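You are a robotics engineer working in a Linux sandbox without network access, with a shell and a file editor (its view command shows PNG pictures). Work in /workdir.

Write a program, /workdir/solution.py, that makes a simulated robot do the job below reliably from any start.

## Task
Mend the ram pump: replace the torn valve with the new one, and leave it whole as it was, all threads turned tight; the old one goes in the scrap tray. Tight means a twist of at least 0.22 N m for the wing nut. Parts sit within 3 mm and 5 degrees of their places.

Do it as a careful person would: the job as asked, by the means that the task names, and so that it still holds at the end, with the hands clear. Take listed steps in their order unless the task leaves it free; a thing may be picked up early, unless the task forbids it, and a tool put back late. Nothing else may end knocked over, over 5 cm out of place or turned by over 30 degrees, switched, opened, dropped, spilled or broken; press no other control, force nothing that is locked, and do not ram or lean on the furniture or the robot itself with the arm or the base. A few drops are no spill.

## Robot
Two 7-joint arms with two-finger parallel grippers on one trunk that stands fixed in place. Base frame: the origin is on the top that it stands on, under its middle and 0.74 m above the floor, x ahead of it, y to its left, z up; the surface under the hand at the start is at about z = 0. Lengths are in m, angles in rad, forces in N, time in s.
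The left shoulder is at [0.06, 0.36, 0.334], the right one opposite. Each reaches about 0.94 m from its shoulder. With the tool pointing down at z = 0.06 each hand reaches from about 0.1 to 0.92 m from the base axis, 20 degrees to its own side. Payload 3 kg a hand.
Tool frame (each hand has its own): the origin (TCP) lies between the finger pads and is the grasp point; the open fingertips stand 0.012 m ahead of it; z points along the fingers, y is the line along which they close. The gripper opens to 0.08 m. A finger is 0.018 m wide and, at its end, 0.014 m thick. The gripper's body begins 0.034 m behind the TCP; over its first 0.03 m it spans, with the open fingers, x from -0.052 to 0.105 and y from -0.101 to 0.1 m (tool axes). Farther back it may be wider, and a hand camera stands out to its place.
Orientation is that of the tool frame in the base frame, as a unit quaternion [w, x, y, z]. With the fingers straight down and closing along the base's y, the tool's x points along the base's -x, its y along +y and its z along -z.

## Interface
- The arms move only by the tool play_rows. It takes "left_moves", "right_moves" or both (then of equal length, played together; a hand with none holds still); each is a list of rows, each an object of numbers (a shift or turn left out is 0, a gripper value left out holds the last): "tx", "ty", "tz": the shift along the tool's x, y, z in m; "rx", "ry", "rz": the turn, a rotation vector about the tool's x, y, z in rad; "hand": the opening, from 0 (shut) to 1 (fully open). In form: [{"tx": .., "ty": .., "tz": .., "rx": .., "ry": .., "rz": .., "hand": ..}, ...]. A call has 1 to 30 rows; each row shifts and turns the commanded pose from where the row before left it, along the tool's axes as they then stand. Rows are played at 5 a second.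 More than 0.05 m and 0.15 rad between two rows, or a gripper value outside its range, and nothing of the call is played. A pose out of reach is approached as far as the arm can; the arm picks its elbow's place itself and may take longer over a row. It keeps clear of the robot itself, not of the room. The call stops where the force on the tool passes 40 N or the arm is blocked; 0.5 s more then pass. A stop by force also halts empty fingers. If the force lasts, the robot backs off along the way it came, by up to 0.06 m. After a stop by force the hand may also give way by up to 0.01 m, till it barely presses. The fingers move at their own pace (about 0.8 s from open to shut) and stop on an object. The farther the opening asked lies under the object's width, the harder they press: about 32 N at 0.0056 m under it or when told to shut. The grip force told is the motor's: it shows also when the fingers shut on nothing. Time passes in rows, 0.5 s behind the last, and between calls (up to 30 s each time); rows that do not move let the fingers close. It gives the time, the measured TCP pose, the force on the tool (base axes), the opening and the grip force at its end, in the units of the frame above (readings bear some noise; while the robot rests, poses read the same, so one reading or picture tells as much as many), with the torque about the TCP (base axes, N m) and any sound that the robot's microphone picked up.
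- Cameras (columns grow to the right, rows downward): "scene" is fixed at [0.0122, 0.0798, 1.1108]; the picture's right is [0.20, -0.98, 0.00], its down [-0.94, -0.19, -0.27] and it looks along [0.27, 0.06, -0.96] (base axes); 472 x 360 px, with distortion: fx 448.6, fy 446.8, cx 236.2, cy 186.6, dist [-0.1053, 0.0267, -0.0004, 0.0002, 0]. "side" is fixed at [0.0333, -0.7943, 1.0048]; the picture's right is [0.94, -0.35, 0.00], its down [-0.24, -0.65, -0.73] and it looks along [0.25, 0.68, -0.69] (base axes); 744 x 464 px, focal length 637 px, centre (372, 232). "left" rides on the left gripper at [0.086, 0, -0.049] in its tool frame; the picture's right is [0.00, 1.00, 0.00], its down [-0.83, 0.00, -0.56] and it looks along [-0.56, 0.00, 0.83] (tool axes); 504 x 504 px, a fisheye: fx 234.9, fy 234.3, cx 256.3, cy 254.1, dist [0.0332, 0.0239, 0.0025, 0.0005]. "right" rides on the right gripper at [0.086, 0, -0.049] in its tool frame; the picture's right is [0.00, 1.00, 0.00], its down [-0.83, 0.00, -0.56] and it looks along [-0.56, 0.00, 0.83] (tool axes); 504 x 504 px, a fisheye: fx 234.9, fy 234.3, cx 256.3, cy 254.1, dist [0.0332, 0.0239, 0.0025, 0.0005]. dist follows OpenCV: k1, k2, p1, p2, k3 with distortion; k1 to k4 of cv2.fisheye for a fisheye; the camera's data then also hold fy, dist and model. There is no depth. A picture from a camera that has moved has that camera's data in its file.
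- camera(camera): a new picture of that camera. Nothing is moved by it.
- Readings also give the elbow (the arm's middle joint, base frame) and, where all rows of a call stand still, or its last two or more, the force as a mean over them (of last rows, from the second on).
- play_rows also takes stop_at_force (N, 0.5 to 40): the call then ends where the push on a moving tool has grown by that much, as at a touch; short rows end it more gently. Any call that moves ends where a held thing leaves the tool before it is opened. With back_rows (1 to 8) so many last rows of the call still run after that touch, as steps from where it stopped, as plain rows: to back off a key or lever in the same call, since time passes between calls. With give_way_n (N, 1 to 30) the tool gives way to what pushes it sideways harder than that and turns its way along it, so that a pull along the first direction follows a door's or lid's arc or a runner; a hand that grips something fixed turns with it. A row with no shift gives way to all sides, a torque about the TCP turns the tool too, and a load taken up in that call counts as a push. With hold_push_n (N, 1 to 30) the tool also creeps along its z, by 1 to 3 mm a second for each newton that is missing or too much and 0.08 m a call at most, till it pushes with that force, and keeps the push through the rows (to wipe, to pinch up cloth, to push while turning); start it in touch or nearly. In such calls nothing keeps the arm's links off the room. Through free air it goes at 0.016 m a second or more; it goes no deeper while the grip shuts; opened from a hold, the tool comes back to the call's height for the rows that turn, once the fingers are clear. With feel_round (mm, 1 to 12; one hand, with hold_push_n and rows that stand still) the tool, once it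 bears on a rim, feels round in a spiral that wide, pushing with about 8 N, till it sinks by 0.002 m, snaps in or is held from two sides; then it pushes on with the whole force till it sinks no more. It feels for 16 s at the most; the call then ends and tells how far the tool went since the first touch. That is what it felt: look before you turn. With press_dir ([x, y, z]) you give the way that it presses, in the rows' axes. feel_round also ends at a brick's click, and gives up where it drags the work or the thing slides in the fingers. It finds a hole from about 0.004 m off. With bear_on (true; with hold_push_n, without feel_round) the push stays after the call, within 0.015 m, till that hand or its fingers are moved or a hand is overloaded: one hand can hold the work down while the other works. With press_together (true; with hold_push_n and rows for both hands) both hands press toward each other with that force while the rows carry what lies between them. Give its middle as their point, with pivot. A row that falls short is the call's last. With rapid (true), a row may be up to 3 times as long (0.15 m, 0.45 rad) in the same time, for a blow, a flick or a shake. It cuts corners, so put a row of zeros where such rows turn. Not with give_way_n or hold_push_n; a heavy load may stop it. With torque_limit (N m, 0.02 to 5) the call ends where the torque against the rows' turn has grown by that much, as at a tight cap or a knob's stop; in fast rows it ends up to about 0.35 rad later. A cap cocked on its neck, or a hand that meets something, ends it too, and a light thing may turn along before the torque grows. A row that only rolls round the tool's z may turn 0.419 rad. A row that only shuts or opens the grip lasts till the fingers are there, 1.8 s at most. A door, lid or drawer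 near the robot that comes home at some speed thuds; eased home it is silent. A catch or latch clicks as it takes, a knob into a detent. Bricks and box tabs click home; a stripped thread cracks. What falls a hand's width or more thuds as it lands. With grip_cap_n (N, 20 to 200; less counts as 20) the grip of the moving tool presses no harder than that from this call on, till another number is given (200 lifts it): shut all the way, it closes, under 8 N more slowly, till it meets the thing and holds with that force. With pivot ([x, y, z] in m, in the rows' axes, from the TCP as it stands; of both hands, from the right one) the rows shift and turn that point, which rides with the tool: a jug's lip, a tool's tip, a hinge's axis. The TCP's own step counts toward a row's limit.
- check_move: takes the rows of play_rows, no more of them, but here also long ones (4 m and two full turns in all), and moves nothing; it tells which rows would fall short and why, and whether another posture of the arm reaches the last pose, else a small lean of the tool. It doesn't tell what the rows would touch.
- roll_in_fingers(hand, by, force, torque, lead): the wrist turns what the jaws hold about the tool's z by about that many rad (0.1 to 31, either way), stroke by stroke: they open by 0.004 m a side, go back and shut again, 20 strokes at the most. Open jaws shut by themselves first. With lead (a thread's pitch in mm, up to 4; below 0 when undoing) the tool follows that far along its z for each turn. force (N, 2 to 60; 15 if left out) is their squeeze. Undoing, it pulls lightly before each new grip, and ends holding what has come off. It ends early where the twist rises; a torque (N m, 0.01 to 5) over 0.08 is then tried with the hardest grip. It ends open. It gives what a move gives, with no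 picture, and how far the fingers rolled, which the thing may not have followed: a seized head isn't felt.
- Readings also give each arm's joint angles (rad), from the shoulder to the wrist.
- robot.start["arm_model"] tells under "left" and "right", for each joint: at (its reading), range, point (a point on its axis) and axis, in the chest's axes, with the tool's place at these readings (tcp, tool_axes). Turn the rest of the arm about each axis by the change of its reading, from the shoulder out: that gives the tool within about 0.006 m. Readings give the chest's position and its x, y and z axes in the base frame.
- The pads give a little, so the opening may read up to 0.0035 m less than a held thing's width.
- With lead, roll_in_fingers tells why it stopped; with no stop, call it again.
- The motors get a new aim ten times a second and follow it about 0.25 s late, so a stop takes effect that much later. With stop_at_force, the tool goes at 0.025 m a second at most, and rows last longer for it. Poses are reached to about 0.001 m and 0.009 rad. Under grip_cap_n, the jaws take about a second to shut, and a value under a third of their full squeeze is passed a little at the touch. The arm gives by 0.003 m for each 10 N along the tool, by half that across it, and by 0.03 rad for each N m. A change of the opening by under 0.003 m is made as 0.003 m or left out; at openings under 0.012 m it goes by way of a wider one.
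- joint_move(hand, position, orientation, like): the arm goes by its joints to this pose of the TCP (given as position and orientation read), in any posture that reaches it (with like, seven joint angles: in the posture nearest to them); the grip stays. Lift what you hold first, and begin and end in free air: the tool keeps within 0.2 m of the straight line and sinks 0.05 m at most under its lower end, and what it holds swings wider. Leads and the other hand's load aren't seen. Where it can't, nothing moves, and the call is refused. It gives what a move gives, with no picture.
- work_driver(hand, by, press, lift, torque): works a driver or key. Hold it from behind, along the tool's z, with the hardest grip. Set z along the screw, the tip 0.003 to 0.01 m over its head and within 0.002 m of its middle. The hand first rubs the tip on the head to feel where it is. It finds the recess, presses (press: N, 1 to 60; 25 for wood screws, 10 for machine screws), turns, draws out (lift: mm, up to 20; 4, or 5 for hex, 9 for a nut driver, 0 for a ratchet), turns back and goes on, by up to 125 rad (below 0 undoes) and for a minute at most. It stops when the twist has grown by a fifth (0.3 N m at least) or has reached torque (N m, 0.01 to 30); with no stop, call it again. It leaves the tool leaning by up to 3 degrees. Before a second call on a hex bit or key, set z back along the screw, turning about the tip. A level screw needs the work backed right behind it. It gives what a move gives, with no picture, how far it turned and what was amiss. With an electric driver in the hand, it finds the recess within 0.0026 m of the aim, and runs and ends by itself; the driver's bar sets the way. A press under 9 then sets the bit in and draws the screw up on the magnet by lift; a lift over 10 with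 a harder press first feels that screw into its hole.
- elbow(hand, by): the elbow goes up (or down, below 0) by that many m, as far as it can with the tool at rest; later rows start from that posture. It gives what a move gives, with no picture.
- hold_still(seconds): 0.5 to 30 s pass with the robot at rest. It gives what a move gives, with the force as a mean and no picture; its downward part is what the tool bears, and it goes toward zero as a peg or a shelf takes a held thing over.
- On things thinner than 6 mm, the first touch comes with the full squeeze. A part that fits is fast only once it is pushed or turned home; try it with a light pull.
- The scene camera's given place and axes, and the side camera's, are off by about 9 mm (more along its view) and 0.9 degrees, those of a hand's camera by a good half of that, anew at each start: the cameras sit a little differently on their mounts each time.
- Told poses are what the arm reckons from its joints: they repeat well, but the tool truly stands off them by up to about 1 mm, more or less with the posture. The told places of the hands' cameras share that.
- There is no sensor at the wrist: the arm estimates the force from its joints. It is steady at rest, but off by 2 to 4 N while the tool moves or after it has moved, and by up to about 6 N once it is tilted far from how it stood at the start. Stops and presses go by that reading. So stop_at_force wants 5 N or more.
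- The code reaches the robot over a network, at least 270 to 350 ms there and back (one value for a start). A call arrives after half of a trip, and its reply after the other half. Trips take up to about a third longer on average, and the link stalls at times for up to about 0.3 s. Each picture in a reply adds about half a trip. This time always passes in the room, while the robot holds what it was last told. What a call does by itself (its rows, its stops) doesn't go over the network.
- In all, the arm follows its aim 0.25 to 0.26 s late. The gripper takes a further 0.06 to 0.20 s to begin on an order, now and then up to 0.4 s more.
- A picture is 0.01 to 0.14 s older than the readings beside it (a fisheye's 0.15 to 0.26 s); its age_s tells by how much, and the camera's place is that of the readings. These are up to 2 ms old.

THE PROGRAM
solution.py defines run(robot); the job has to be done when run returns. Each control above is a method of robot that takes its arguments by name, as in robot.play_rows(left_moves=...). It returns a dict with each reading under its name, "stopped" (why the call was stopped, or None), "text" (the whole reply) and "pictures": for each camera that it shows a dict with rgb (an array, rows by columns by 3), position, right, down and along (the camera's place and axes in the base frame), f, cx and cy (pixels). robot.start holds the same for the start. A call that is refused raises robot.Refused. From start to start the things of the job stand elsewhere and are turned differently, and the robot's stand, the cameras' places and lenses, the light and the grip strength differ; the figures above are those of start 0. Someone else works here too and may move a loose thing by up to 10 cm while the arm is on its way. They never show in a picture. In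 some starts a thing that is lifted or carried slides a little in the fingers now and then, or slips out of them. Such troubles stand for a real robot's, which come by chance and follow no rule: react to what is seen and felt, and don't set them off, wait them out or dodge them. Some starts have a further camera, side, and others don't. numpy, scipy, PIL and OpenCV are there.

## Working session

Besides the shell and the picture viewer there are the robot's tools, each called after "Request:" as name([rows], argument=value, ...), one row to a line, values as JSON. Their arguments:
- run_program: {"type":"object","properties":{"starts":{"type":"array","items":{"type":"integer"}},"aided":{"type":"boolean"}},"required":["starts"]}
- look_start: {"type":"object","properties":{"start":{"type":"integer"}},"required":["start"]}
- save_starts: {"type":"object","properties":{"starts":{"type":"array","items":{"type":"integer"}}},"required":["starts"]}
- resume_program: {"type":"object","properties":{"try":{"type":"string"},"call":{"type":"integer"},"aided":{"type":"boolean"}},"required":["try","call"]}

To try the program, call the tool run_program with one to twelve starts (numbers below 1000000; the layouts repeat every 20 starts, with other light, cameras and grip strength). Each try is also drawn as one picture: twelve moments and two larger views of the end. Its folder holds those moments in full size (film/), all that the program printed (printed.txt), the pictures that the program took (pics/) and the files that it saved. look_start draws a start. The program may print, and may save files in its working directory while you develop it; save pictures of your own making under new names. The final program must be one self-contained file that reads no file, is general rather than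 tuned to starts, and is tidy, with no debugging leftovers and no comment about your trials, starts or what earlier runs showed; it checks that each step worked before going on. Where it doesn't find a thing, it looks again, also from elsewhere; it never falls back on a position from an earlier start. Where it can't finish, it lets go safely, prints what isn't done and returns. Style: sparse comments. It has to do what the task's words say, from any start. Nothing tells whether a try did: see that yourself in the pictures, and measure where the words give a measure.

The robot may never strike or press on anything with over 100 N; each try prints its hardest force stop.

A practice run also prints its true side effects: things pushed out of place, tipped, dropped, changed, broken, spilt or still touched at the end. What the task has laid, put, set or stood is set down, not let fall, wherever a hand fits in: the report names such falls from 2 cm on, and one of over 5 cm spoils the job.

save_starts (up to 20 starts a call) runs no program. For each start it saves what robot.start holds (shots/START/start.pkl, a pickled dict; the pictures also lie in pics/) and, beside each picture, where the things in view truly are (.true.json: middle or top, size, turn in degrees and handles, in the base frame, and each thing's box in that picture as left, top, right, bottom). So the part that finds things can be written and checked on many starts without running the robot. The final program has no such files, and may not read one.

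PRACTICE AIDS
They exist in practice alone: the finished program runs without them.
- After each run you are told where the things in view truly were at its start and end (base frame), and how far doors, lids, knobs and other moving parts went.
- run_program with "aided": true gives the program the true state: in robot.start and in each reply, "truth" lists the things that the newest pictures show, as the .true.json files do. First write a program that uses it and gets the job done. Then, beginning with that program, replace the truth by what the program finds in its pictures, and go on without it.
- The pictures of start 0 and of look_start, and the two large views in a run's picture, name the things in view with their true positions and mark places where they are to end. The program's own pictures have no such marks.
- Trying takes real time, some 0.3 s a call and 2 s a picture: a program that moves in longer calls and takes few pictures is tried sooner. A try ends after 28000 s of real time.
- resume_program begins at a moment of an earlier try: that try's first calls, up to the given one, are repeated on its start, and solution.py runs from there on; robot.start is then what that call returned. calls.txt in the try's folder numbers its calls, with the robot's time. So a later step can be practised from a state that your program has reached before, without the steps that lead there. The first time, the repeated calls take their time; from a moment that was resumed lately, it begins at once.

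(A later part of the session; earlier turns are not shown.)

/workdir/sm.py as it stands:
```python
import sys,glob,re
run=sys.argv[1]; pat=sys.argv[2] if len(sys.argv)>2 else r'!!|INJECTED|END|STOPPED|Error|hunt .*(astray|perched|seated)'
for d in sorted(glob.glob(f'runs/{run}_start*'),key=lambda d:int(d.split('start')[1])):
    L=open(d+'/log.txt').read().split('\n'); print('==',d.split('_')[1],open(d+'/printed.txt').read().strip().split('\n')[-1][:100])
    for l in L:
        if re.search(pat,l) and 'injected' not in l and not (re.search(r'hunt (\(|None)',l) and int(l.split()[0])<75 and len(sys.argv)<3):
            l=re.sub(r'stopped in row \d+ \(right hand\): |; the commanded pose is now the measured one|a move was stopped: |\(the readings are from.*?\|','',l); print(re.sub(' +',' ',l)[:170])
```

```bash
cd /workdir && echo '{"troubles":20,"last":120}' > cfg.json; grep -v "see_nut\|close_on\| J \[" runs/046_start178/log.txt | head -24 | cut -c1-170
```

```text
 471    0  > pick_up new valve
 472    0   choose [220.4 132.4  92.4   0.   -0.    0.   30. ] open 80 db 0.0
 472    0   > pick_up air dome
 473    0    choose [220.4 132.4  92.4   0.    0.   -0.  120. ] open 80 db 0.0
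 479  710    confirm air dome q0.65 TRUE-est [-0.5  0.7  0.1] tilt 0/0
 482  713    confirm air dome q0.65 TRUE-est [-0.4  0.5  0.1] tilt 0/0
 483  718    . {'stop_at_force': 8} z92.4 F [3.0, -0.8, 1.4] Mz 0.03 w 0.0798 
 491  728    check_hold held(0.7 -0.1 91.8 lean -0.2 -0.0) q0.64 alt 0.64 held(0.7 -0.4 91.3 lean 0.7 0.0) ok w57.2 TRUE-est [-0.3  0.6 -0.3] tilt 0/0
 491  728  > park air dome
 492  728   choose [179.9   0.5  91.7   0.2  -0.    0.   90. ] open 80 db 0.3
 498  736   check_hold held(0.8 -0.0 91.5 lean -0.1 0.0) q0.63 alt 0.62 held(0.1 -0.2 91.0 lean 0.9 -0.0) ok w57.2 TRUE-est [-0.7  0.2 -0.7] tilt 0/0
 499  740   . {'stop_at_force': 6} z94.8 F [1.0, -0.6, -3.9] Mz 0.2 w 0.0572 
 500  742   . {'stop_at_force': 6} z92.7 F [1.6, -0.2, -2.1] Mz 0.1 w 0.0569 stopped in row 6 TOUCH
 504  745   confirm air dome q0.63 TRUE-est [-0.6 -0.2  0.1] tilt 0/0
 504  745  park (179.6 0.2 -0.1 y-28 t0.0)
 504  745  > pick_up new valve
 505  745   choose [164.2 152.   19.4   0.    0.   -0.  150. ] open 36 db 0.0
 512  754   confirm new valve q0.79 TRUE-est [-0.1 -0.3  0.2] tilt 0/0
 515  758   confirm new valve q0.76 TRUE-est [ 0.  -0.2  0.2] tilt 0/0
 516  762   . {'stop_at_force': 8} z19.2 F [1.4, -0.7, 1.3] Mz 0.02 w 0.0361 
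 521  768   check_hold held(0.1 -0.1 19.3 lean -0.0 0.5) q0.57 alt 0.57 held(-0.3 0.1 19.1 lean 2.4 0.5) ok w10.4 TRUE-est [ 0.  -0.3  0.1] tilt 0/0
 521  768  > fit new valve
 530  780   check_hold held(0.1 -0.1 19.3 lean -0.0 0.5) q0.68 alt 0.68 held(-0.5 -0.0 19.7 lean 0.8 0.5) ok w10.4 TRUE-est [-0.5  0.1  0.7] tilt 0/0
 535  787   . {'stop_at_force': 7} z112.3 F [1.2, 1.1, 3.0] Mz 0.02 w 0.0138 stopped in row 6 TOUCH
```

Request:
run_program(starts=[200,201,202,203,204,205,206,207,208,209,210,211], aided=true)

```text
start 200: the program ran to its end; ended at 1712 s after 1170 calls; force stops 0; side effects: none; picture: runs/047_start200/film.png
truly, at the start (base frame, m): new valve middle [0.263, 0.118, 0.011], turned -72.0 degrees; air dome middle [0.37, 0.12, 0.132], turned -90.0 degrees; yoke bar middle [0.37, 0.12, 0.187], turned -90.0 degrees; wing nut middle [0.37, 0.175, 0.202], turned -90.0 degrees; wing nut middle [0.37, 0.065, 0.202], turned -90.0 degrees; ram scrap top [0.316, -0.123, 0.004], turned -68.0 degrees; leaflet middle [0.551, 0.419, 0.133], turned -79.0 degrees
truly, at the end (base frame, m): new valve middle [0.37, 0.119, 0.081], turned -18.0 degrees; air dome middle [0.37, 0.12, 0.132], turned -91.0 degrees; yoke bar middle [0.371, 0.12, 0.187], turned -90.0 degrees; wing nut middle [0.37, 0.175, 0.202], turned 51.0 degrees; wing nut middle [0.37, 0.065, 0.202], turned -111.0 degrees; torn valve middle [0.315, -0.122, 0.015], turned -71.0 degrees; ram scrap top [0.316, -0.123, 0.004], turned -68.0 degrees; tin oiler middle [0.5, -0.08, 0.088], turned -86.0 degrees; scrap tray middle [0.316, -0.123, 0.014], turned -68.0 degrees; leaflet middle [0.551, 0.419, 0.133], turned -79.0 degrees

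start 201: the program ran to its end; ended at 1498 s after 1049 calls; force stops 0; side effects: none; picture: runs/047_start201/film.png
truly, at the start (base frame, m): new valve middle [0.264, -0.103, 0.011], turned 59.0 degrees; air dome middle [0.37, 0.07, 0.132], turned -90.0 degrees; yoke bar middle [0.37, 0.07, 0.187], turned -90.0 degrees; wing nut middle [0.37, 0.125, 0.202], turned -90.0 degrees; wing nut middle [0.37, 0.015, 0.202], turned -90.0 degrees; ram scrap top [0.405, -0.276, 0.004], turned -103.0 degrees; leaflet middle [0.611, 0.37, 0.133], turned -105.0 degrees; tin oiler middle [0.5, -0.13, 0.088], turned -86.0 degrees
truly, at the end (base frame, m): new valve middle [0.371, 0.07, 0.081], turned -50.0 degrees; air dome middle [0.37, 0.07, 0.132], turned -99.0 degrees; yoke bar middle [0.37, 0.07, 0.187], turned -90.0 degrees; wing nut middle [0.37, 0.125, 0.202], turned -118.0 degrees; wing nut middle [0.37, 0.015, 0.202], turned -131.0 degrees; torn valve middle [0.406, -0.277, 0.015], turned -115.0 degrees; ram scrap top [0.405, -0.276, 0.004], turned -103.0 degrees; tin oiler middle [0.5, -0.13, 0.088], turned -86.0 degrees; leaflet middle [0.611, 0.37, 0.133], turned -105.0 degrees; scrap tray middle [0.405, -0.276, 0.014], turned -103.0 degrees

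start 202: the program ran to its end; ended at 1382 s after 977 calls; force stops 0; side effects: none; picture: runs/047_start202/film.png
truly, at the start (base frame, m): new valve middle [0.217, -0.065, 0.011], turned 17.0 degrees; air dome middle [0.37, 0.07, 0.132], turned -90.0 degrees; yoke bar middle [0.37, 0.07, 0.187], turned -90.0 degrees; wing nut middle [0.37, 0.125, 0.202], turned -90.0 degrees; wing nut middle [0.37, 0.015, 0.202], turned -90.0 degrees; ram scrap top [0.359, -0.14, 0.004], turned 174.0 degrees; leaflet middle [0.653, 0.26, 0.133], turned -100.0 degrees; tin oiler middle [0.5, -0.13, 0.088], turned -86.0 degrees
truly, at the end (base frame, m): new valve middle [0.37, 0.069, 0.081], turned -33.0 degrees; air dome middle [0.37, 0.07, 0.132], turned -91.0 degrees; yoke bar middle [0.37, 0.07, 0.187], turned -90.0 degrees; wing nut middle [0.37, 0.125, 0.202], turned -115.0 degrees; wing nut middle [0.37, 0.015, 0.202], turned 58.0 degrees; torn valve middle [0.361, -0.14, 0.015], turned -98.0 degrees; ram scrap top [0.359, -0.14, 0.004], turned 174.0 degrees; tin oiler middle [0.5, -0.13, 0.088], turned -86.0 degrees; scrap tray middle [0.359, -0.14, 0.014], turned 174.0 degrees; leaflet middle [0.653, 0.26, 0.133], turned -100.0 degrees

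start 203: the program ran to its end; ended at 1397 s after 1026 calls; force stops 1, the hardest at 40 N; side effects: none; picture: runs/047_start203/film.png
truly, at the start (base frame, m): new valve middle [0.142, 0.106, 0.011], turned 94.0 degrees; air dome middle [0.32, 0.17, 0.132], turned -90.0 degrees; yoke bar middle [0.32, 0.17, 0.187], turned -90.0 degrees; wing nut middle [0.32, 0.225, 0.202], turned -90.0 degrees; wing nut middle [0.32, 0.115, 0.202], turned -90.0 degrees; ram scrap top [0.26, -0.091, 0.004], turned -62.0 degrees; tin oiler middle [0.45, -0.03, 0.088], turned -86.0 degrees; leaflet middle [0.505, 0.364, 0.133], turned -86.0 degrees
truly, at the end (base frame, m): new valve middle [0.32, 0.169, 0.081], turned 2.0 degrees; air dome middle [0.32, 0.17, 0.132], turned -91.0 degrees; yoke bar middle [0.32, 0.171, 0.187], turned -90.0 degrees; wing nut middle [0.32, 0.225, 0.202], turned -115.0 degrees; wing nut middle [0.32, 0.115, 0.202], turned -109.0 degrees; torn valve middle [0.258, -0.091, 0.015], turned -84.0 degrees; ram scrap top [0.26, -0.091, 0.004], turned -62.0 degrees; leaflet middle [0.505, 0.364, 0.133], turned -86.0 degrees; tin oiler middle [0.45, -0.03, 0.088], turned -86.0 degrees; scrap tray middle [0.26, -0.091, 0.014], turned -62.0 degrees

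start 204: the program ran to its end; ended at 1488 s after 1044 calls; force stops 0; side effects: none; picture: runs/047_start204/film.png
truly, at the start (base frame, m): new valve middle [0.206, 0.055, 0.011], turned -102.0 degrees; air dome middle [0.32, 0.07, 0.132], turned -90.0 degrees; yoke bar middle [0.32, 0.07, 0.187], turned -90.0 degrees; wing nut middle [0.32, 0.125, 0.202], turned -90.0 degrees; wing nut middle [0.32, 0.015, 0.202], turned -90.0 degrees; ram scrap top [0.116, -0.146, 0.004], turned -34.0 degrees; leaflet middle [0.607, 0.356, 0.133], turned -96.0 degrees
truly, at the end (base frame, m): new valve middle [0.32, 0.07, 0.081], turned -60.0 degrees; air dome middle [0.32, 0.07, 0.132], turned -90.0 degrees; yoke bar middle [0.32, 0.07, 0.187], turned -90.0 degrees; wing nut middle [0.32, 0.125, 0.202], turned 74.0 degrees; wing nut middle [0.32, 0.015, 0.202], turned -140.0 degrees; torn valve middle [0.112, -0.15, 0.015], turned -84.0 degrees; ram scrap top [0.116, -0.146, 0.004], turned -34.0 degrees; tin oiler middle [0.45, -0.13, 0.088], turned -86.0 degrees; scrap tray middle [0.116, -0.146, 0.014], turned -34.0 degrees; leaflet middle [0.607, 0.356, 0.133], turned -96.0 degrees

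start 205: the program ran to its end; ended at 1417 s after 954 calls; force stops 0; side effects: none; picture: runs/047_start205/film.png
truly, at the start (base frame, m): new valve middle [0.215, -0.079, 0.011], turned -25.0 degrees; air dome middle [0.32, 0.02, 0.132], turned -90.0 degrees; yoke bar middle [0.32, 0.02, 0.187], turned -90.0 degrees; wing nut middle [0.32, 0.075, 0.202], turned -90.0 degrees; wing nut middle [0.32, -0.035, 0.202], turned -90.0 degrees; ram scrap top [0.249, -0.242, 0.004], turned -114.0 degrees; leaflet middle [0.623, 0.213, 0.133], turned -88.0 degrees
truly, at the end (base frame, m): new valve middle [0.32, 0.02, 0.081], turned 1.0 degrees; air dome middle [0.32, 0.021, 0.132], turned -91.0 degrees; yoke bar middle [0.32, 0.021, 0.187], turned -90.0 degrees; wing nut middle [0.32, 0.075, 0.202], turned -138.0 degrees; wing nut middle [0.32, -0.035, 0.203], turned -101.0 degrees; torn valve middle [0.248, -0.241, 0.015], turned -143.0 degrees; ram scrap top [0.249, -0.242, 0.004], turned -114.0 degrees; tin oiler middle [0.45, -0.18, 0.088], turned -86.0 degrees; scrap tray middle [0.249, -0.242, 0.014], turned -114.0 degrees; leaflet middle [0.623, 0.213, 0.133], turned -88.0 degrees

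start 206: the program ran to its end; ended at 1594 s after 1069 calls; force stops 0; side effects: none; picture: runs/047_start206/film.png
truly, at the start (base frame, m): new valve middle [0.285, -0.195, 0.011], turned -20.0 degrees; air dome middle [0.37, 0.12, 0.132], turned -90.0 degrees; yoke bar middle [0.37, 0.12, 0.187], turned -90.0 degrees; wing nut middle [0.37, 0.175, 0.202], turned -90.0 degrees; wing nut middle [0.37, 0.065, 0.202], turned -90.0 degrees; ram scrap top [0.431, -0.223, 0.004], turned -118.0 degrees; leaflet middle [0.641, 0.446, 0.133], turned -100.0 degrees; tin oiler middle [0.5, -0.08, 0.088], turned -86.0 degrees; scrap tray middle [0.431, -0.223, 0.014], turned -118.0 degrees
truly, at the end (base frame, m): new valve middle [0.37, 0.12, 0.081], turned -46.0 degrees; air dome middle [0.37, 0.119, 0.132], turned -89.0 degrees; yoke bar middle [0.37, 0.12, 0.187], turned -90.0 degrees; wing nut middle [0.37, 0.175, 0.202], turned -139.0 degrees; wing nut middle [0.37, 0.065, 0.202], turned -107.0 degrees; torn valve middle [0.431, -0.222, 0.015], turned -40.0 degrees; ram scrap top [0.431, -0.223, 0.004], turned -118.0 degrees; tin oiler middle [0.5, -0.08, 0.088], turned -86.0 degrees; scrap tray middle [0.431, -0.223, 0.014], turned -118.0 degrees

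start 207: the program ran to its end; ended at 1515 s after 1051 calls; force stops 0; side effects: none; picture: runs/047_start207/film.png
truly, at the start (base frame, m): new valve middle [0.2, -0.044, 0.011], turned 165.0 degrees; air dome middle [0.27, 0.22, 0.132], turned -90.0 degrees; yoke bar middle [0.27, 0.22, 0.187], turned -90.0 degrees; wing nut middle [0.27, 0.275, 0.202], turned -90.0 degrees; wing nut middle [0.27, 0.165, 0.202], turned -90.0 degrees; ram scrap top [0.354, -0.147, 0.004], turned -68.0 degrees; leaflet middle [0.49, 0.451, 0.133], turned -104.0 degrees; tin oiler middle [0.4, 0.02, 0.088], turned -86.0 degrees
truly, at the end (base frame, m): new valve middle [0.27, 0.219, 0.081], turned 116.0 degrees; air dome middle [0.27, 0.22, 0.132], turned -90.0 degrees; yoke bar middle [0.271, 0.22, 0.187], turned -90.0 degrees; wing nut middle [0.27, 0.275, 0.202], turned -99.0 degrees; wing nut middle [0.27, 0.165, 0.202], turned -115.0 degrees; torn valve middle [0.355, -0.148, 0.015], turned -84.0 degrees; ram scrap top [0.354, -0.147, 0.004], turned -68.0 degrees; tin oiler middle [0.4, 0.02, 0.088], turned -86.0 degrees; leaflet middle [0.49, 0.451, 0.133], turned -104.0 degrees

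start 208: the program ran to its end; ended at 1409 s after 999 calls; force stops 0; side effects: none; picture: runs/047_start208/film.png
truly, at the start (base frame, m): new valve middle [0.241, 0.016, 0.011], turned -52.0 degrees; air dome middle [0.37, 0.12, 0.132], turned -90.0 degrees; yoke bar middle [0.37, 0.12, 0.187], turned -90.0 degrees; wing nut middle [0.37, 0.175, 0.202], turned -90.0 degrees; wing nut middle [0.37, 0.065, 0.202], turned -90.0 degrees; ram scrap top [0.127, -0.091, 0.004], turned -11.0 degrees; leaflet middle [0.621, 0.287, 0.133], turned -99.0 degrees
truly, at the end (base frame, m): new valve middle [0.37, 0.119, 0.081], turned -44.0 degrees; air dome middle [0.369, 0.12, 0.132], turned -91.0 degrees; yoke bar middle [0.37, 0.12, 0.187], turned -90.0 degrees; wing nut middle [0.37, 0.175, 0.202], turned -112.0 degrees; wing nut middle [0.37, 0.065, 0.202], turned -123.0 degrees; torn valve middle [0.127, -0.092, 0.015], turned -17.0 degrees; ram scrap top [0.127, -0.091, 0.004], turned -11.0 degrees; tin oiler middle [0.5, -0.08, 0.088], turned -86.0 degrees; leaflet middle [0.621, 0.287, 0.133], turned -99.0 degrees; scrap tray middle [0.127, -0.091, 0.014], turned -11.0 degrees

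start 209: the program ran to its end; ended at 1631 s after 1149 calls; force stops 0; side effects: none; picture: runs/047_start209/film.png
truly, at the start (base frame, m): new valve middle [0.401, -0.044, 0.011], turned -125.0 degrees; air dome middle [0.27, 0.07, 0.132], turned -90.0 degrees; yoke bar middle [0.27, 0.07, 0.187], turned -90.0 degrees; wing nut middle [0.27, 0.125, 0.202], turned -90.0 degrees; wing nut middle [0.27, 0.015, 0.202], turned -90.0 degrees; ram scrap top [0.2, -0.259, 0.004], turned -121.0 degrees; leaflet middle [0.454, 0.436, 0.133], turned -93.0 degrees
truly, at the end (base frame, m): new valve middle [0.27, 0.07, 0.081], turned -110.0 degrees; air dome middle [0.27, 0.07, 0.132], turned -89.0 degrees; yoke bar middle [0.27, 0.071, 0.187], turned -90.0 degrees; wing nut middle [0.27, 0.125, 0.202], turned -106.0 degrees; wing nut middle [0.27, 0.015, 0.202], turned -113.0 degrees; torn valve middle [0.213, -0.238, 0.015], turned -97.0 degrees; ram scrap top [0.2, -0.259, 0.004], turned -121.0 degrees; tin oiler middle [0.4, -0.13, 0.088], turned -86.0 degrees; scrap tray middle [0.2, -0.259, 0.014], turned -121.0 degrees; leaflet middle [0.454, 0.436, 0.133], turned -93.0 degrees

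start 210: the program ran to its end; ended at 1518 s after 1024 calls; force stops 0; side effects: none; picture: runs/047_start210/film.png
truly, at the start (base frame, m): new valve middle [0.107, 0.118, 0.011], turned -169.0 degrees; air dome middle [0.27, 0.12, 0.132], turned -90.0 degrees; yoke bar middle [0.27, 0.12, 0.187], turned -90.0 degrees; wing nut middle [0.27, 0.175, 0.202], turned -90.0 degrees; wing nut middle [0.27, 0.065, 0.202], turned -90.0 degrees; ram scrap top [0.262, -0.15, 0.004], turned -61.0 degrees; leaflet middle [0.472, 0.393, 0.133], turned -78.0 degrees; tin oiler middle [0.4, -0.08, 0.088], turned -86.0 degrees
truly, at the end (base frame, m): new valve middle [0.27, 0.12, 0.081], turned 21.0 degrees; air dome middle [0.269, 0.12, 0.132], turned -90.0 degrees; yoke bar middle [0.27, 0.121, 0.187], turned -90.0 degrees; wing nut middle [0.27, 0.175, 0.202], turned -135.0 degrees; wing nut middle [0.27, 0.065, 0.203], turned -86.0 degrees; torn valve middle [0.25, -0.13, 0.015], turned -39.0 degrees; ram scrap top [0.262, -0.15, 0.004], turned -61.0 degrees; tin oiler middle [0.4, -0.08, 0.088], turned -86.0 degrees; scrap tray middle [0.262, -0.15, 0.014], turned -61.0 degrees; leaflet middle [0.472, 0.393, 0.133], turned -78.0 degrees

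start 211: the program ran to its end; ended at 1512 s after 1064 calls; force stops 0; side effects: none; picture: runs/047_start211/film.png
truly, at the start (base frame, m): new valve middle [0.474, 0.163, 0.011], turned 88.0 degrees; air dome middle [0.37, 0.17, 0.132], turned -90.0 degrees; yoke bar middle [0.37, 0.17, 0.187], turned -90.0 degrees; wing nut middle [0.37, 0.225, 0.202], turned -90.0 degrees; wing nut middle [0.37, 0.115, 0.202], turned -90.0 degrees; ram scrap top [0.118, 0.106, 0.004], turned 74.0 degrees; leaflet middle [0.596, 0.481, 0.133], turned -96.0 degrees; tin oiler middle [0.5, -0.03, 0.088], turned -86.0 degrees
truly, at the end (base frame, m): new valve middle [0.37, 0.171, 0.081], turned -40.0 degrees; air dome middle [0.37, 0.17, 0.132], turned -92.0 degrees; yoke bar middle [0.371, 0.171, 0.187], turned -90.0 degrees; wing nut middle [0.37, 0.225, 0.202], turned -109.0 degrees; wing nut middle [0.37, 0.115, 0.202], turned -132.0 degrees; torn valve middle [0.118, 0.105, 0.015], turned 21.0 degrees; ram scrap top [0.118, 0.106, 0.004], turned 74.0 degrees; tin oiler middle [0.5, -0.03, 0.088], turned -86.0 degrees; scrap tray middle [0.118, 0.106, 0.014], turned 74.0 degrees; leaflet middle [0.596, 0.481, 0.133], turned -96.0 degrees
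```

```bash
cd /workdir; python3 sm.py 047 '!! [TM]|STOPPED|Error|hunt .*(astray|perched|seated)|leant|passed|force on the tool pass' 2>&1 | grep -v "^ *[0-9][0-9] " | cut -c1-200 | head -60; grep -h "40 N\|leant" runs/047_start*/log.txt | cut -c1-250 | head
```

```text
== start200 
 543 812 !! TROUBLE in lower_home : the held thing left the tool | q0.61 tool (388.5 -279.9 48.2 y-121 t179.8) w 0.0 [ 19 17 2 288 -5 8 -75]
 561 836 hunt (398.3 -319.0 -0.2 y58 t0.0) astray TRUE-est [-0.3 1. 0.2] tilt 0/0
 775 1153 !! TROUBLE in lower_home : the held thing left the tool | q0.75 tool (258.6 164.5 187.7 y2 t179.7) w 0.0 [ 42 33 79 215 -34 77 -172]
 827 1222 hunt (212.8 92.9 8.1 y80 t91.5) astray TRUE-est [-0.1 0.9 0.2] tilt 90/92
 851 1260 !! TROUBLE in park : the held thing left the tool | q0.63 tool (257.4 -90.1 52.9 y-179 t179.7) w 0.0081 [ 53 16 29 288 -41 10 122]
 901 1325 hunt (206.0 -60.1 -0.2 y9 t0.0) astray TRUE-est [-0. 0.1 0.7] tilt 0/0
== start201 
 393 584 !! TROUBLE in park : the held thing left the tool | q0.66 tool (209.4 148.8 125.9 y-60 t180.0) w 0.0166 [ 71 33 55 228 -31 59 -59]
 411 607 hunt (214.2 139.8 0.1 y-0 t0.0) astray TRUE-est [-0.2 0.2 -0.1] tilt 0/0
== start202 
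== start203 
 422 597 . {'stop_at_force': 6} z92.1 F [-1.5, 1.0, -3.0] Mz 0.13 w 0.0569 the force on the tool passed its limit at 40 N (the readings are from after the stop)
== start204 
== start205 
== start206 
 371 557 !! TROUBLE in take_off : the held thing left the tool | q0.67 tool (370.4 120.8 218.1 y-90 t179.8) w 0.0 [ 89 21 11 211 -3 81 -55]
 389 581 hunt (370.2 120.5 182.1 y-90 t0.2) seated TRUE-est [ 0.8 0.5 -0.1] tilt 0/0
 594 896 !! TROUBLE in pick_up : the held thing left the tool | q0.68 tool (539.9 -390.4 38.7 y-136 t179.7) w 0.0 [ 19 42 -21 242 28 31 -104]
 612 920 hunt (540.2 -390.5 0.2 y44 t0.0) astray TRUE-est [-0.2 0.5 -0.2] tilt 0/0
== start207 
== start208 
== start209 
 583 840 !! TROUBLE in confirm : the yoke is not where it should be | q0.30 tool (600.8 60.3 58.5 y-165 t179.3) w 0.05 [ 51 79 16 163 -19 72 51]
 633 901 hunt (557.3 110.2 0.1 y19 t0.0) astray TRUE-est [-0.3 -0.2 -0.1] tilt 0/0
== start210 
== start211 
 422  597   . {'stop_at_force': 6} z92.1 F [-1.5, 1.0, -3.0] Mz 0.13 w 0.0569 stopped in row 7 (right hand): the force on the tool passed its limit at 40 N (the readings are from after the stop)
```

Request:
run_program(starts=[212,213,214,215,216,217,218,219,220,221,222,223], aided=true)

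```text
start 212: the program ran to its end; ended at 1447 s after 1030 calls; force stops 0; side effects: none; picture: runs/048_start212/film.png
truly, at the start (base frame, m): new valve middle [0.363, -0.119, 0.011], turned -154.0 degrees; air dome middle [0.32, 0.07, 0.132], turned -90.0 degrees; yoke bar middle [0.32, 0.07, 0.187], turned -90.0 degrees; wing nut middle [0.32, 0.125, 0.202], turned -90.0 degrees; wing nut middle [0.32, 0.015, 0.202], turned -90.0 degrees; ram scrap top [0.176, 0.053, 0.004], turned 3.0 degrees; leaflet middle [0.5, 0.339, 0.133], turned -86.0 degrees; tin oiler middle [0.45, -0.13, 0.088], turned -86.0 degrees
truly, at the end (base frame, m): new valve middle [0.32, 0.071, 0.081], turned -71.0 degrees; air dome middle [0.32, 0.07, 0.132], turned -89.0 degrees; yoke bar middle [0.321, 0.071, 0.187], turned -90.0 degrees; wing nut middle [0.32, 0.125, 0.202], turned -104.0 degrees; wing nut middle [0.32, 0.015, 0.202], turned -135.0 degrees; torn valve middle [0.177, 0.054, 0.015], turned -99.0 degrees; ram scrap top [0.176, 0.053, 0.004], turned 3.0 degrees; scrap tray middle [0.176, 0.053, 0.014], turned 3.0 degrees; tin oiler middle [0.45, -0.13, 0.088], turned -86.0 degrees; leaflet middle [0.5, 0.339, 0.133], turned -86.0 degrees

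start 213: the program ran to its end; ended at 1404 s after 981 calls; force stops 0; side effects: none; picture: runs/048_start213/film.png
truly, at the start (base frame, m): new valve middle [0.132, -0.074, 0.011], turned 72.0 degrees; air dome middle [0.27, 0.12, 0.132], turned -90.0 degrees; yoke bar middle [0.27, 0.12, 0.187], turned -90.0 degrees; wing nut middle [0.27, 0.175, 0.202], turned -90.0 degrees; wing nut middle [0.27, 0.065, 0.202], turned -90.0 degrees; ram scrap top [0.307, -0.225, 0.004], turned -97.0 degrees; leaflet middle [0.482, 0.517, 0.133], turned -106.0 degrees
truly, at the end (base frame, m): new valve middle [0.27, 0.119, 0.081], turned 9.0 degrees; air dome middle [0.27, 0.12, 0.132], turned -90.0 degrees; yoke bar middle [0.27, 0.12, 0.187], turned -90.0 degrees; wing nut middle [0.27, 0.175, 0.202], turned -118.0 degrees; wing nut middle [0.27, 0.065, 0.202], turned -103.0 degrees; torn valve middle [0.308, -0.227, 0.015], turned -110.0 degrees; ram scrap top [0.307, -0.225, 0.004], turned -97.0 degrees; tin oiler middle [0.4, -0.08, 0.088], turned -86.0 degrees; scrap tray middle [0.307, -0.225, 0.014], turned -97.0 degrees; leaflet middle [0.482, 0.517, 0.133], turned -106.0 degrees

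start 214: the program ran to its end; ended at 1711 s after 1161 calls; force stops 0; side effects: none; picture: runs/048_start214/film.png
truly, at the start (base frame, m): new valve middle [0.338, -0.036, 0.011], turned -54.0 degrees; air dome middle [0.32, 0.17, 0.132], turned -90.0 degrees; yoke bar middle [0.32, 0.17, 0.187], turned -90.0 degrees; wing nut middle [0.32, 0.225, 0.202], turned -90.0 degrees; wing nut middle [0.32, 0.115, 0.202], turned -90.0 degrees; ram scrap top [0.422, -0.184, 0.004], turned -63.0 degrees; leaflet middle [0.536, 0.391, 0.133], turned -101.0 degrees; tin oiler middle [0.45, -0.03, 0.088], turned -86.0 degrees
truly, at the end (base frame, m): new valve middle [0.319, 0.17, 0.081], turned 32.0 degrees; air dome middle [0.32, 0.169, 0.132], turned -90.0 degrees; yoke bar middle [0.321, 0.17, 0.187], turned -91.0 degrees; wing nut middle [0.32, 0.225, 0.202], turned -111.0 degrees; wing nut middle [0.32, 0.115, 0.202], turned 76.0 degrees; torn valve middle [0.423, -0.183, 0.015], turned -70.0 degrees; ram scrap top [0.422, -0.184, 0.004], turned -63.0 degrees; tin oiler middle [0.45, -0.03, 0.088], turned -86.0 degrees; leaflet middle [0.536, 0.391, 0.133], turned -101.0 degrees

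start 215: the program ran to its end; ended at 1511 s after 1107 calls; force stops 0; side effects: none; picture: runs/048_start215/film.png
truly, at the start (base frame, m): new valve middle [0.308, -0.049, 0.011], turned 90.0 degrees; air dome middle [0.37, 0.17, 0.132], turned -90.0 degrees; yoke bar middle [0.37, 0.17, 0.187], turned -90.0 degrees; wing nut middle [0.37, 0.225, 0.202], turned -90.0 degrees; wing nut middle [0.37, 0.115, 0.202], turned -90.0 degrees; ram scrap top [0.446, -0.199, 0.004], turned -95.0 degrees; tin oiler middle [0.5, -0.03, 0.088], turned -86.0 degrees; leaflet middle [0.582, 0.529, 0.133], turned -93.0 degrees
truly, at the end (base frame, m): new valve middle [0.37, 0.169, 0.081], turned 56.0 degrees; air dome middle [0.37, 0.17, 0.132], turned -91.0 degrees; yoke bar middle [0.37, 0.171, 0.187], turned -90.0 degrees; wing nut middle [0.37, 0.225, 0.202], turned 53.0 degrees; wing nut middle [0.37, 0.115, 0.202], turned -99.0 degrees; torn valve middle [0.447, -0.201, 0.015], turned -112.0 degrees; ram scrap top [0.446, -0.199, 0.004], turned -95.0 degrees; tin oiler middle [0.5, -0.03, 0.088], turned -86.0 degrees

start 216: the program ran to its end; ended at 1438 s after 1003 calls; force stops 0; side effects: none; picture: runs/048_start216/film.png
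truly, at the start (base frame, m): new valve middle [0.256, -0.068, 0.011], turned 100.0 degrees; air dome middle [0.37, 0.12, 0.132], turned -90.0 degrees; yoke bar middle [0.37, 0.12, 0.187], turned -90.0 degrees; wing nut middle [0.37, 0.175, 0.202], turned -90.0 degrees; wing nut middle [0.37, 0.065, 0.202], turned -90.0 degrees; ram scrap top [0.491, -0.227, 0.004], turned -80.0 degrees; leaflet middle [0.661, 0.5, 0.133], turned -98.0 degrees; tin oiler middle [0.5, -0.08, 0.088], turned -86.0 degrees
truly, at the end (base frame, m): new valve middle [0.369, 0.12, 0.081], turned 69.0 degrees; air dome middle [0.371, 0.12, 0.132], turned -91.0 degrees; yoke bar middle [0.371, 0.121, 0.187], turned -90.0 degrees; wing nut middle [0.37, 0.175, 0.202], turned -98.0 degrees; wing nut middle [0.37, 0.065, 0.202], turned -141.0 degrees; torn valve middle [0.492, -0.227, 0.015], turned -108.0 degrees; ram scrap top [0.491, -0.227, 0.004], turned -80.0 degrees; tin oiler middle [0.5, -0.08, 0.088], turned -86.0 degrees

start 217: the program ran to its end; ended at 1473 s after 1029 calls; force stops 0; side effects: none; picture: runs/048_start217/film.png
truly, at the start (base frame, m): new valve middle [0.146, 0.092, 0.011], turned 77.0 degrees; air dome middle [0.32, 0.17, 0.132], turned -90.0 degrees; yoke bar middle [0.32, 0.17, 0.187], turned -90.0 degrees; wing nut middle [0.32, 0.225, 0.202], turned -90.0 degrees; wing nut middle [0.32, 0.115, 0.202], turned -90.0 degrees; ram scrap top [0.37, -0.207, 0.004], turned -75.0 degrees; tin oiler middle [0.45, -0.03, 0.088], turned -86.0 degrees; leaflet middle [0.621, 0.416, 0.133], turned -91.0 degrees
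truly, at the end (base frame, m): new valve middle [0.32, 0.171, 0.081], turned 11.0 degrees; air dome middle [0.32, 0.171, 0.132], turned -90.0 degrees; yoke bar middle [0.32, 0.171, 0.187], turned -90.0 degrees; wing nut middle [0.32, 0.225, 0.202], turned 85.0 degrees; wing nut middle [0.32, 0.115, 0.202], turned -122.0 degrees; torn valve middle [0.371, -0.206, 0.015], turned -85.0 degrees; ram scrap top [0.37, -0.208, 0.004], turned -75.0 degrees; tin oiler middle [0.45, -0.03, 0.088], turned -86.0 degrees; leaflet middle [0.621, 0.416, 0.133], turned -91.0 degrees

start 218: the program ran to its end; ended at 1453 s after 1030 calls; force stops 0; side effects: none; picture: runs/048_start218/film.png
truly, at the start (base frame, m): new valve middle [0.164, 0.152, 0.011], turned 171.0 degrees; air dome middle [0.32, 0.17, 0.132], turned -90.0 degrees; yoke bar middle [0.32, 0.17, 0.187], turned -90.0 degrees; wing nut middle [0.32, 0.225, 0.202], turned -90.0 degrees; wing nut middle [0.32, 0.115, 0.202], turned -90.0 degrees; ram scrap top [0.303, -0.187, 0.004], turned -83.0 degrees; tin oiler middle [0.45, -0.03, 0.088], turned -86.0 degrees; leaflet middle [0.554, 0.346, 0.133], turned -70.0 degrees
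truly, at the end (base frame, m): new valve middle [0.32, 0.169, 0.081], turned 73.0 degrees; air dome middle [0.321, 0.17, 0.132], turned -91.0 degrees; yoke bar middle [0.32, 0.17, 0.187], turned -90.0 degrees; wing nut middle [0.32, 0.225, 0.202], turned -128.0 degrees; wing nut middle [0.32, 0.115, 0.202], turned -94.0 degrees; torn valve middle [0.305, -0.189, 0.015], turned -99.0 degrees; ram scrap top [0.303, -0.187, 0.004], turned -83.0 degrees; tin oiler middle [0.45, -0.03, 0.088], turned -86.0 degrees; leaflet middle [0.554, 0.346, 0.133], turned -70.0 degrees; scrap tray middle [0.303, -0.187, 0.014], turned -83.0 degrees

start 219: the program ran to its end; ended at 1575 s after 1139 calls; force stops 0; side effects: shed oiler was pushed out of place; picture: runs/048_start219/film.png
truly, at the start (base frame, m): new valve middle [0.21, 0.111, 0.011], turned -129.0 degrees; air dome middle [0.32, 0.12, 0.132], turned -90.0 degrees; yoke bar middle [0.32, 0.12, 0.187], turned -90.0 degrees; wing nut middle [0.32, 0.175, 0.202], turned -90.0 degrees; wing nut middle [0.32, 0.065, 0.202], turned -90.0 degrees; ram scrap top [0.288, -0.176, 0.004], turned -61.0 degrees; leaflet middle [0.573, 0.349, 0.133], turned -80.0 degrees
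truly, at the end (base frame, m): new valve middle [0.319, 0.12, 0.081], turned -108.0 degrees; air dome middle [0.32, 0.12, 0.132], turned -90.0 degrees; yoke bar middle [0.32, 0.12, 0.187], turned -90.0 degrees; wing nut middle [0.32, 0.175, 0.202], turned -103.0 degrees; wing nut middle [0.32, 0.065, 0.202], turned -116.0 degrees; torn valve middle [0.286, -0.178, 0.015], turned -68.0 degrees; ram scrap top [0.288, -0.176, 0.004], turned -61.0 degrees; leaflet middle [0.573, 0.349, 0.133], turned -80.0 degrees; scrap tray middle [0.288, -0.176, 0.014], turned -61.0 degrees; tin oiler middle [0.544, -0.112, 0.088], turned -55.0 degrees

start 220: the program ran to its end; ended at 1473 s after 988 calls; force stops 0; side effects: none; picture: runs/048_start220/film.png
truly, at the start (base frame, m): new valve middle [0.263, 0.118, 0.011], turned -72.0 degrees; air dome middle [0.37, 0.12, 0.132], turned -90.0 degrees; yoke bar middle [0.37, 0.12, 0.187], turned -90.0 degrees; wing nut middle [0.37, 0.175, 0.202], turned -90.0 degrees; wing nut middle [0.37, 0.065, 0.202], turned -90.0 degrees; ram scrap top [0.316, -0.123, 0.004], turned -68.0 degrees; leaflet middle [0.551, 0.419, 0.133], turned -79.0 degrees; tin oiler middle [0.5, -0.08, 0.088], turned -86.0 degrees
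truly, at the end (base frame, m): new valve middle [0.37, 0.119, 0.081], turned -18.0 degrees; air dome middle [0.37, 0.12, 0.132], turned -90.0 degrees; yoke bar middle [0.369, 0.12, 0.187], turned -90.0 degrees; wing nut middle [0.37, 0.175, 0.202], turned -115.0 degrees; wing nut middle [0.37, 0.065, 0.202], turned -122.0 degrees; torn valve middle [0.317, -0.121, 0.015], turned -70.0 degrees; ram scrap top [0.316, -0.123, 0.004], turned -68.0 degrees; tin oiler middle [0.5, -0.08, 0.088], turned -86.0 degrees; scrap tray middle [0.316, -0.123, 0.014], turned -68.0 degrees; leaflet middle [0.551, 0.419, 0.133], turned -79.0 degrees

start 221: the program ran to its end; ended at 1560 s after 1074 calls; force stops 0; side effects: none; picture: runs/048_start221/film.png
truly, at the start (base frame, m): new valve middle [0.264, -0.103, 0.011], turned 59.0 degrees; air dome middle [0.37, 0.07, 0.132], turned -90.0 degrees; yoke bar middle [0.37, 0.07, 0.187], turned -90.0 degrees; wing nut middle [0.37, 0.125, 0.202], turned -90.0 degrees; wing nut middle [0.37, 0.015, 0.202], turned -90.0 degrees; ram scrap top [0.405, -0.276, 0.004], turned -103.0 degrees; leaflet middle [0.611, 0.37, 0.133], turned -105.0 degrees; tin oiler middle [0.5, -0.13, 0.088], turned -86.0 degrees
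truly, at the end (base frame, m): new valve middle [0.369, 0.07, 0.081], turned 40.0 degrees; air dome middle [0.37, 0.069, 0.132], turned -91.0 degrees; yoke bar middle [0.37, 0.07, 0.187], turned -90.0 degrees; wing nut middle [0.37, 0.125, 0.202], turned -108.0 degrees; wing nut middle [0.37, 0.015, 0.202], turned 34.0 degrees; torn valve middle [0.407, -0.275, 0.015], turned -100.0 degrees; ram scrap top [0.405, -0.276, 0.004], turned -103.0 degrees; tin oiler middle [0.5, -0.13, 0.088], turned -86.0 degrees; leaflet middle [0.611, 0.37, 0.133], turned -105.0 degrees; scrap tray middle [0.405, -0.276, 0.014], turned -103.0 degrees

start 222: the program ran to its end; ended at 1563 s after 1120 calls; force stops 0; side effects: none; picture: runs/048_start222/film.png
truly, at the start (base frame, m): new valve middle [0.217, -0.065, 0.011], turned 17.0 degrees; air dome middle [0.37, 0.07, 0.132], turned -90.0 degrees; yoke bar middle [0.37, 0.07, 0.187], turned -90.0 degrees; wing nut middle [0.37, 0.125, 0.202], turned -90.0 degrees; wing nut middle [0.37, 0.015, 0.202], turned -90.0 degrees; ram scrap top [0.359, -0.14, 0.004], turned 174.0 degrees; leaflet middle [0.653, 0.26, 0.133], turned -100.0 degrees; tin oiler middle [0.5, -0.13, 0.088], turned -86.0 degrees
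truly, at the end (base frame, m): new valve middle [0.37, 0.07, 0.081], turned -32.0 degrees; air dome middle [0.371, 0.07, 0.132], turned -91.0 degrees; yoke bar middle [0.37, 0.07, 0.187], turned -90.0 degrees; wing nut middle [0.37, 0.125, 0.202], turned -123.0 degrees; wing nut middle [0.37, 0.015, 0.202], turned 50.0 degrees; torn valve middle [0.36, -0.139, 0.015], turned -100.0 degrees; ram scrap top [0.359, -0.14, 0.004], turned 174.0 degrees; tin oiler middle [0.5, -0.13, 0.088], turned -86.0 degrees; scrap tray middle [0.359, -0.14, 0.014], turned 174.0 degrees; leaflet middle [0.653, 0.26, 0.133], turned -100.0 degrees

start 223: the program ran to its end; ended at 2309 s after 1632 calls; force stops 2, the hardest at 40 N; side effects: none; picture: runs/048_start223/film.png
truly, at the start (base frame, m): new valve middle [0.142, 0.106, 0.011], turned 94.0 degrees; air dome middle [0.32, 0.17, 0.132], turned -90.0 degrees; yoke bar middle [0.32, 0.17, 0.187], turned -90.0 degrees; wing nut middle [0.32, 0.225, 0.202], turned -90.0 degrees; wing nut middle [0.32, 0.115, 0.202], turned -90.0 degrees; ram scrap top [0.26, -0.091, 0.004], turned -62.0 degrees; tin oiler middle [0.45, -0.03, 0.088], turned -86.0 degrees; leaflet middle [0.505, 0.364, 0.133], turned -86.0 degrees
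truly, at the end (base frame, m): new valve middle [0.32, 0.17, 0.081], turned 8.0 degrees; air dome middle [0.32, 0.17, 0.132], turned 158.0 degrees; yoke bar middle [0.32, 0.17, 0.187], turned -90.0 degrees; wing nut middle [0.32, 0.225, 0.202], turned 78.0 degrees; wing nut middle [0.32, 0.115, 0.202], turned -125.0 degrees; torn valve middle [0.27, -0.091, 0.015], turned -69.0 degrees; ram scrap top [0.271, -0.091, 0.004], turned -69.0 degrees; leaflet middle [0.505, 0.364, 0.133], turned -86.0 degrees; tin oiler middle [0.45, -0.03, 0.088], turned -86.0 degrees; scrap tray middle [0.271, -0.091, 0.014], turned -69.0 degrees
```

```bash
cd /workdir; python3 sm.py 048 '!! [TM]|STOPPED|Error|hunt .*(astray|perched|seated)|leant|passed|force on the tool pass|> drag' 2>&1 | grep -v "^ *[0-9][0-9] " | cut -c1-180 | head -80
```

```text
== start212 
== start213 
== start214 
 588 872 !! TROUBLE in confirm : the wing nut is not where it should be | q0.24 tool (299.6 -104.2 60.9 y-93 t180.0) w 0.0559 [ -1 20 67 281 -66 20 -22]
 654 963 hunt (350.8 -75.1 0.1 y-2 t0.0) astray TRUE-est [-0.8 0.1 0.4] tilt 0/0
 690 1021 !! TROUBLE in confirm : the wing nut is not where it should be | q0.23 tool (575.6 -205.9 63.3 y-60 t165.2) w 0.0412 [ -81 89 101 214 -78 73 -139]
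 708 1043 hunt (570.3 -195.3 0.1 y98 t0.0) astray TRUE-est [-0.3 0.3 0.4] tilt 0/0
== start215 
 204 288 !! TROUBLE in park : the held thing left the tool | q0.67 tool (192.8 13.1 50.3 y-43 t179.7) w 0.0024 [ 63 29 46 268 -59 23 -74]
 257 357 hunt (212.6 48.2 12.2 y106 t125.7) astray TRUE-est [0.2 0.5 0.9] tilt 123/126
 301 420 hunt (588.5 -326.7 7.5 y90 t89.7) astray TRUE-est [-0. 0.6 0.4] tilt 90/90
== start216 
== start217 
 193 284 !! TROUBLE in park : the held thing left the tool | q0.68 tool (209.6 88.1 131.6 y-126 t179.7) w 0.0 [ 24 26 95 247 -42 55 61]
 214 308 hunt (213.1 90.3 -0.1 y154 t0.0) astray TRUE-est [ 0.9 -0.3 0.6] tilt 0/0
== start218 
== start219 
 196 282 !! MOVED tin oiler [450. -80. 88.] [ 477. -105. 88.]
 208 299 !! MOVED tin oiler [ 477. -105. 88.] [491. -76. 88.]
 338 486 !! MOVED tin oiler [491. -76. 88.] [558. -75. 93.]
 345 497 !! MOVED tin oiler [558. -75. 93.] [556. -86. 89.]
 371 537 !! MOVED tin oiler [555. -86. 88.] [557. -81. 88.]
 536 757 !! TROUBLE in pick_up : the fingers met something at the yoke | q0.82 tool (466.2 -105.6 17.3 y-106 t179.5) w 0.05 [ 57 47 0 242 1 23 -75]
 554 779 hunt (465.1 -105.4 -0.2 y75 t0.0) astray TRUE-est [0.9 0.4 0.2] tilt 0/0
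 591 827 !! MOVED tin oiler [558. -81. 88.] [558. -74. 88.]
 622 871 !! TROUBLE in pick_up : the fingers met something at the wing nut | q0.62 tool (571.1 -0.1 23.3 y-106 t179.7) w 0.0558 [ 61 71 0 189 0 53 -67]
 628 878 !! MOVED tin oiler [561. -73. 88.] [ 548. -102. 88.]
 640 893 hunt (570.1 -0.3 -0.2 y165 t0.0) astray TRUE-est [0.9 0.3 0.7] tilt 0/0
 651 910 !! MOVED tin oiler [ 548. -102. 88.] [ 548. -110. 88.]
 652 915 !! TROUBLE in pick_up : the fingers met something at the wing nut | q0.66 tool (570.2 1.0 19.6 y-106 t179.4) w 0.0558 [ 69 73 -8 187 9 54 -74]
 670 937 hunt (570.3 -0.3 -0.2 y165 t0.0) astray TRUE-est [0.7 0.3 0.7] tilt 0/0
 690 968 !! MOVED tin oiler [ 547. -113. 88.] [ 545. -117. 88.]
 699 983 !! MOVED tin oiler [ 545. -117. 88.] [ 544. -112. 88.]
== start220 
== start221 
 971 1422 !! TROUBLE in tighten : a wing nut has jammed | q0.68 tool (370.9 123.5 207.1 y-49 t179.9) w 0.0558 [-113 -46 208 208 52 89 -163]
 992 1452 hunt (370.9 124.2 191.4 y72 t0.5) seated TRUE-est [-1. 0.8 0.1] tilt 0/0
== start222 
 370 526 !! TROUBLE in park : the held thing left the tool | q0.73 tool (278.6 117.1 187.8 y-91 t179.9) w 0.0 [ 52 17 62 229 -15 71 -30]
 389 548 hunt (271.7 109.9 -0.2 y96 t0.0) astray TRUE-est [ 1.3 -0.9 0.2] tilt 0/0
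 406 570 > drag yoke
 434 622 hunt (202.6 109.8 -0.2 y103 t0.0) astray TRUE-est [ 1.4 -0.8 0.2] tilt 0/0
== start223 
 405 582 !! TROUBLE in park : the held thing left the tool | q0.64 tool (205.4 114.4 174.3 y-123 t179.8) w 0.0 [ 73 11 53 240 -9 64 35]
 471 668 hunt (117.8 -158.9 34.3 y-67 t93.7) astray TRUE-est [ 0.3 -0.6 0.7] tilt 94/94
 482 687 !! TROUBLE in pick_up : the fingers met something at the air dome | q0.58 tool (154.4 -68.3 42.2 y-112 t137.9) w 0.08 [ 22 63 90 245 -51 114 46]
 532 748 hunt (117.6 -159.0 33.8 y-70 t93.5) astray TRUE-est [ 0.3 -0.4 1. ] tilt 94/94
 543 769 !! TROUBLE in pick_up : the fingers met something at the air dome | q0.56 tool (154.5 -66.8 42.5 y-112 t138.0) w 0.08 [ 96 38 26 247 -7 102 11]
 593 829 hunt (117.8 -159.1 33.7 y-62 t93.4) astray TRUE-est [ 0.2 -0.4 1.1] tilt 94/93
 604 850 !! TROUBLE in pick_up : the fingers met something at the air dome | q0.56 tool (154.7 -67.8 42.2 y-112 t138.0) w 0.08 [178 42 -49 247 27 105 -16]
 658 922 hunt (117.8 -159.2 33.7 y-68 t93.6) astray TRUE-est [ 0.2 -0.2 1.1] tilt 94/94
 659 922 > drag air dome
 671 954 !! MOVED scrap tray [259. -93. 14.] [265. -91. 14.]
 683 968 hunt (143.8 -123.3 33.3 y-104 t93.6) astray TRUE-est [-0.2 -0.4 0.6] tilt 94/94
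 683 968 > drag air dome
 689 990 . {'hold_push_n': 7, 'press_dir': [np.float64(-0.4980703286895145), np.float64(-0.006624020780613832), np.float64(0.867111336581305)]} z73.0 F [0.2, 1.4, -0.2] M
 695 998 !! MOVED scrap tray [265. -91. 14.] [271. -91. 14.]
 739 1051 hunt (157.4 -107.3 33.3 y-67 t93.5) astray TRUE-est [-0. 0.2 0.5] tilt 94/94
 739 1051 > drag air dome
 745 1073 . {'hold_push_n': 7, 'press_dir': [np.float64(-0.2552045064903258), np.float64(-9.796718099436275e-05), np.float64(0.966887092823904)]} z74.6 F [-1.7, 0.8, 4.7]
 763 1095 hunt (142.1 -70.9 33.2 y-108 t93.4) astray TRUE-est [-0.6 0.2 0.5] tilt 94/93
 842 1201 hunt (526.1 -119.1 33.4 y78 t93.9) astray TRUE-est [-0.6 -0.1 0.9] tilt 94/94
 865 1234 !! TROUBLE in park : the held thing left the tool | q0.51 tool (527.0 -206.8 68.9 y-90 t164.8) w 0.0 [ 51 35 -17 239 82 42 -199]
 883 1257 hunt (520.5 -110.4 34.0 y124 t94.2) astray TRUE-est [0.3 0.2 0.6] tilt 94/94
 939 1342 !! TROUBLE in confirm : the scrap tray is not where it should be | q0.47 tool (261.2 -90.5 93.3 y-105 t179.7) w 0.0152 [101 -2 -8 291 0 25 -38]
 990 1402 hunt (272.4 -91.9 -0.4 y111 t0.0) astray TRUE-est [-1.4 0.9 0.4] tilt 0/0
1274 1820 !! TROUBLE in confirm : the wing nut is not where it should be | q0.08 tool (180.2 29.7 114.1 y-43 t179.5) w 0.0563 [ 66 5 59 270 -6 38 -107]
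1292 1842 hunt (177.6 40.5 -0.4 y-3 t0.0) astray TRUE-est [-0.6 0.5 0.9] tilt 0/0
```

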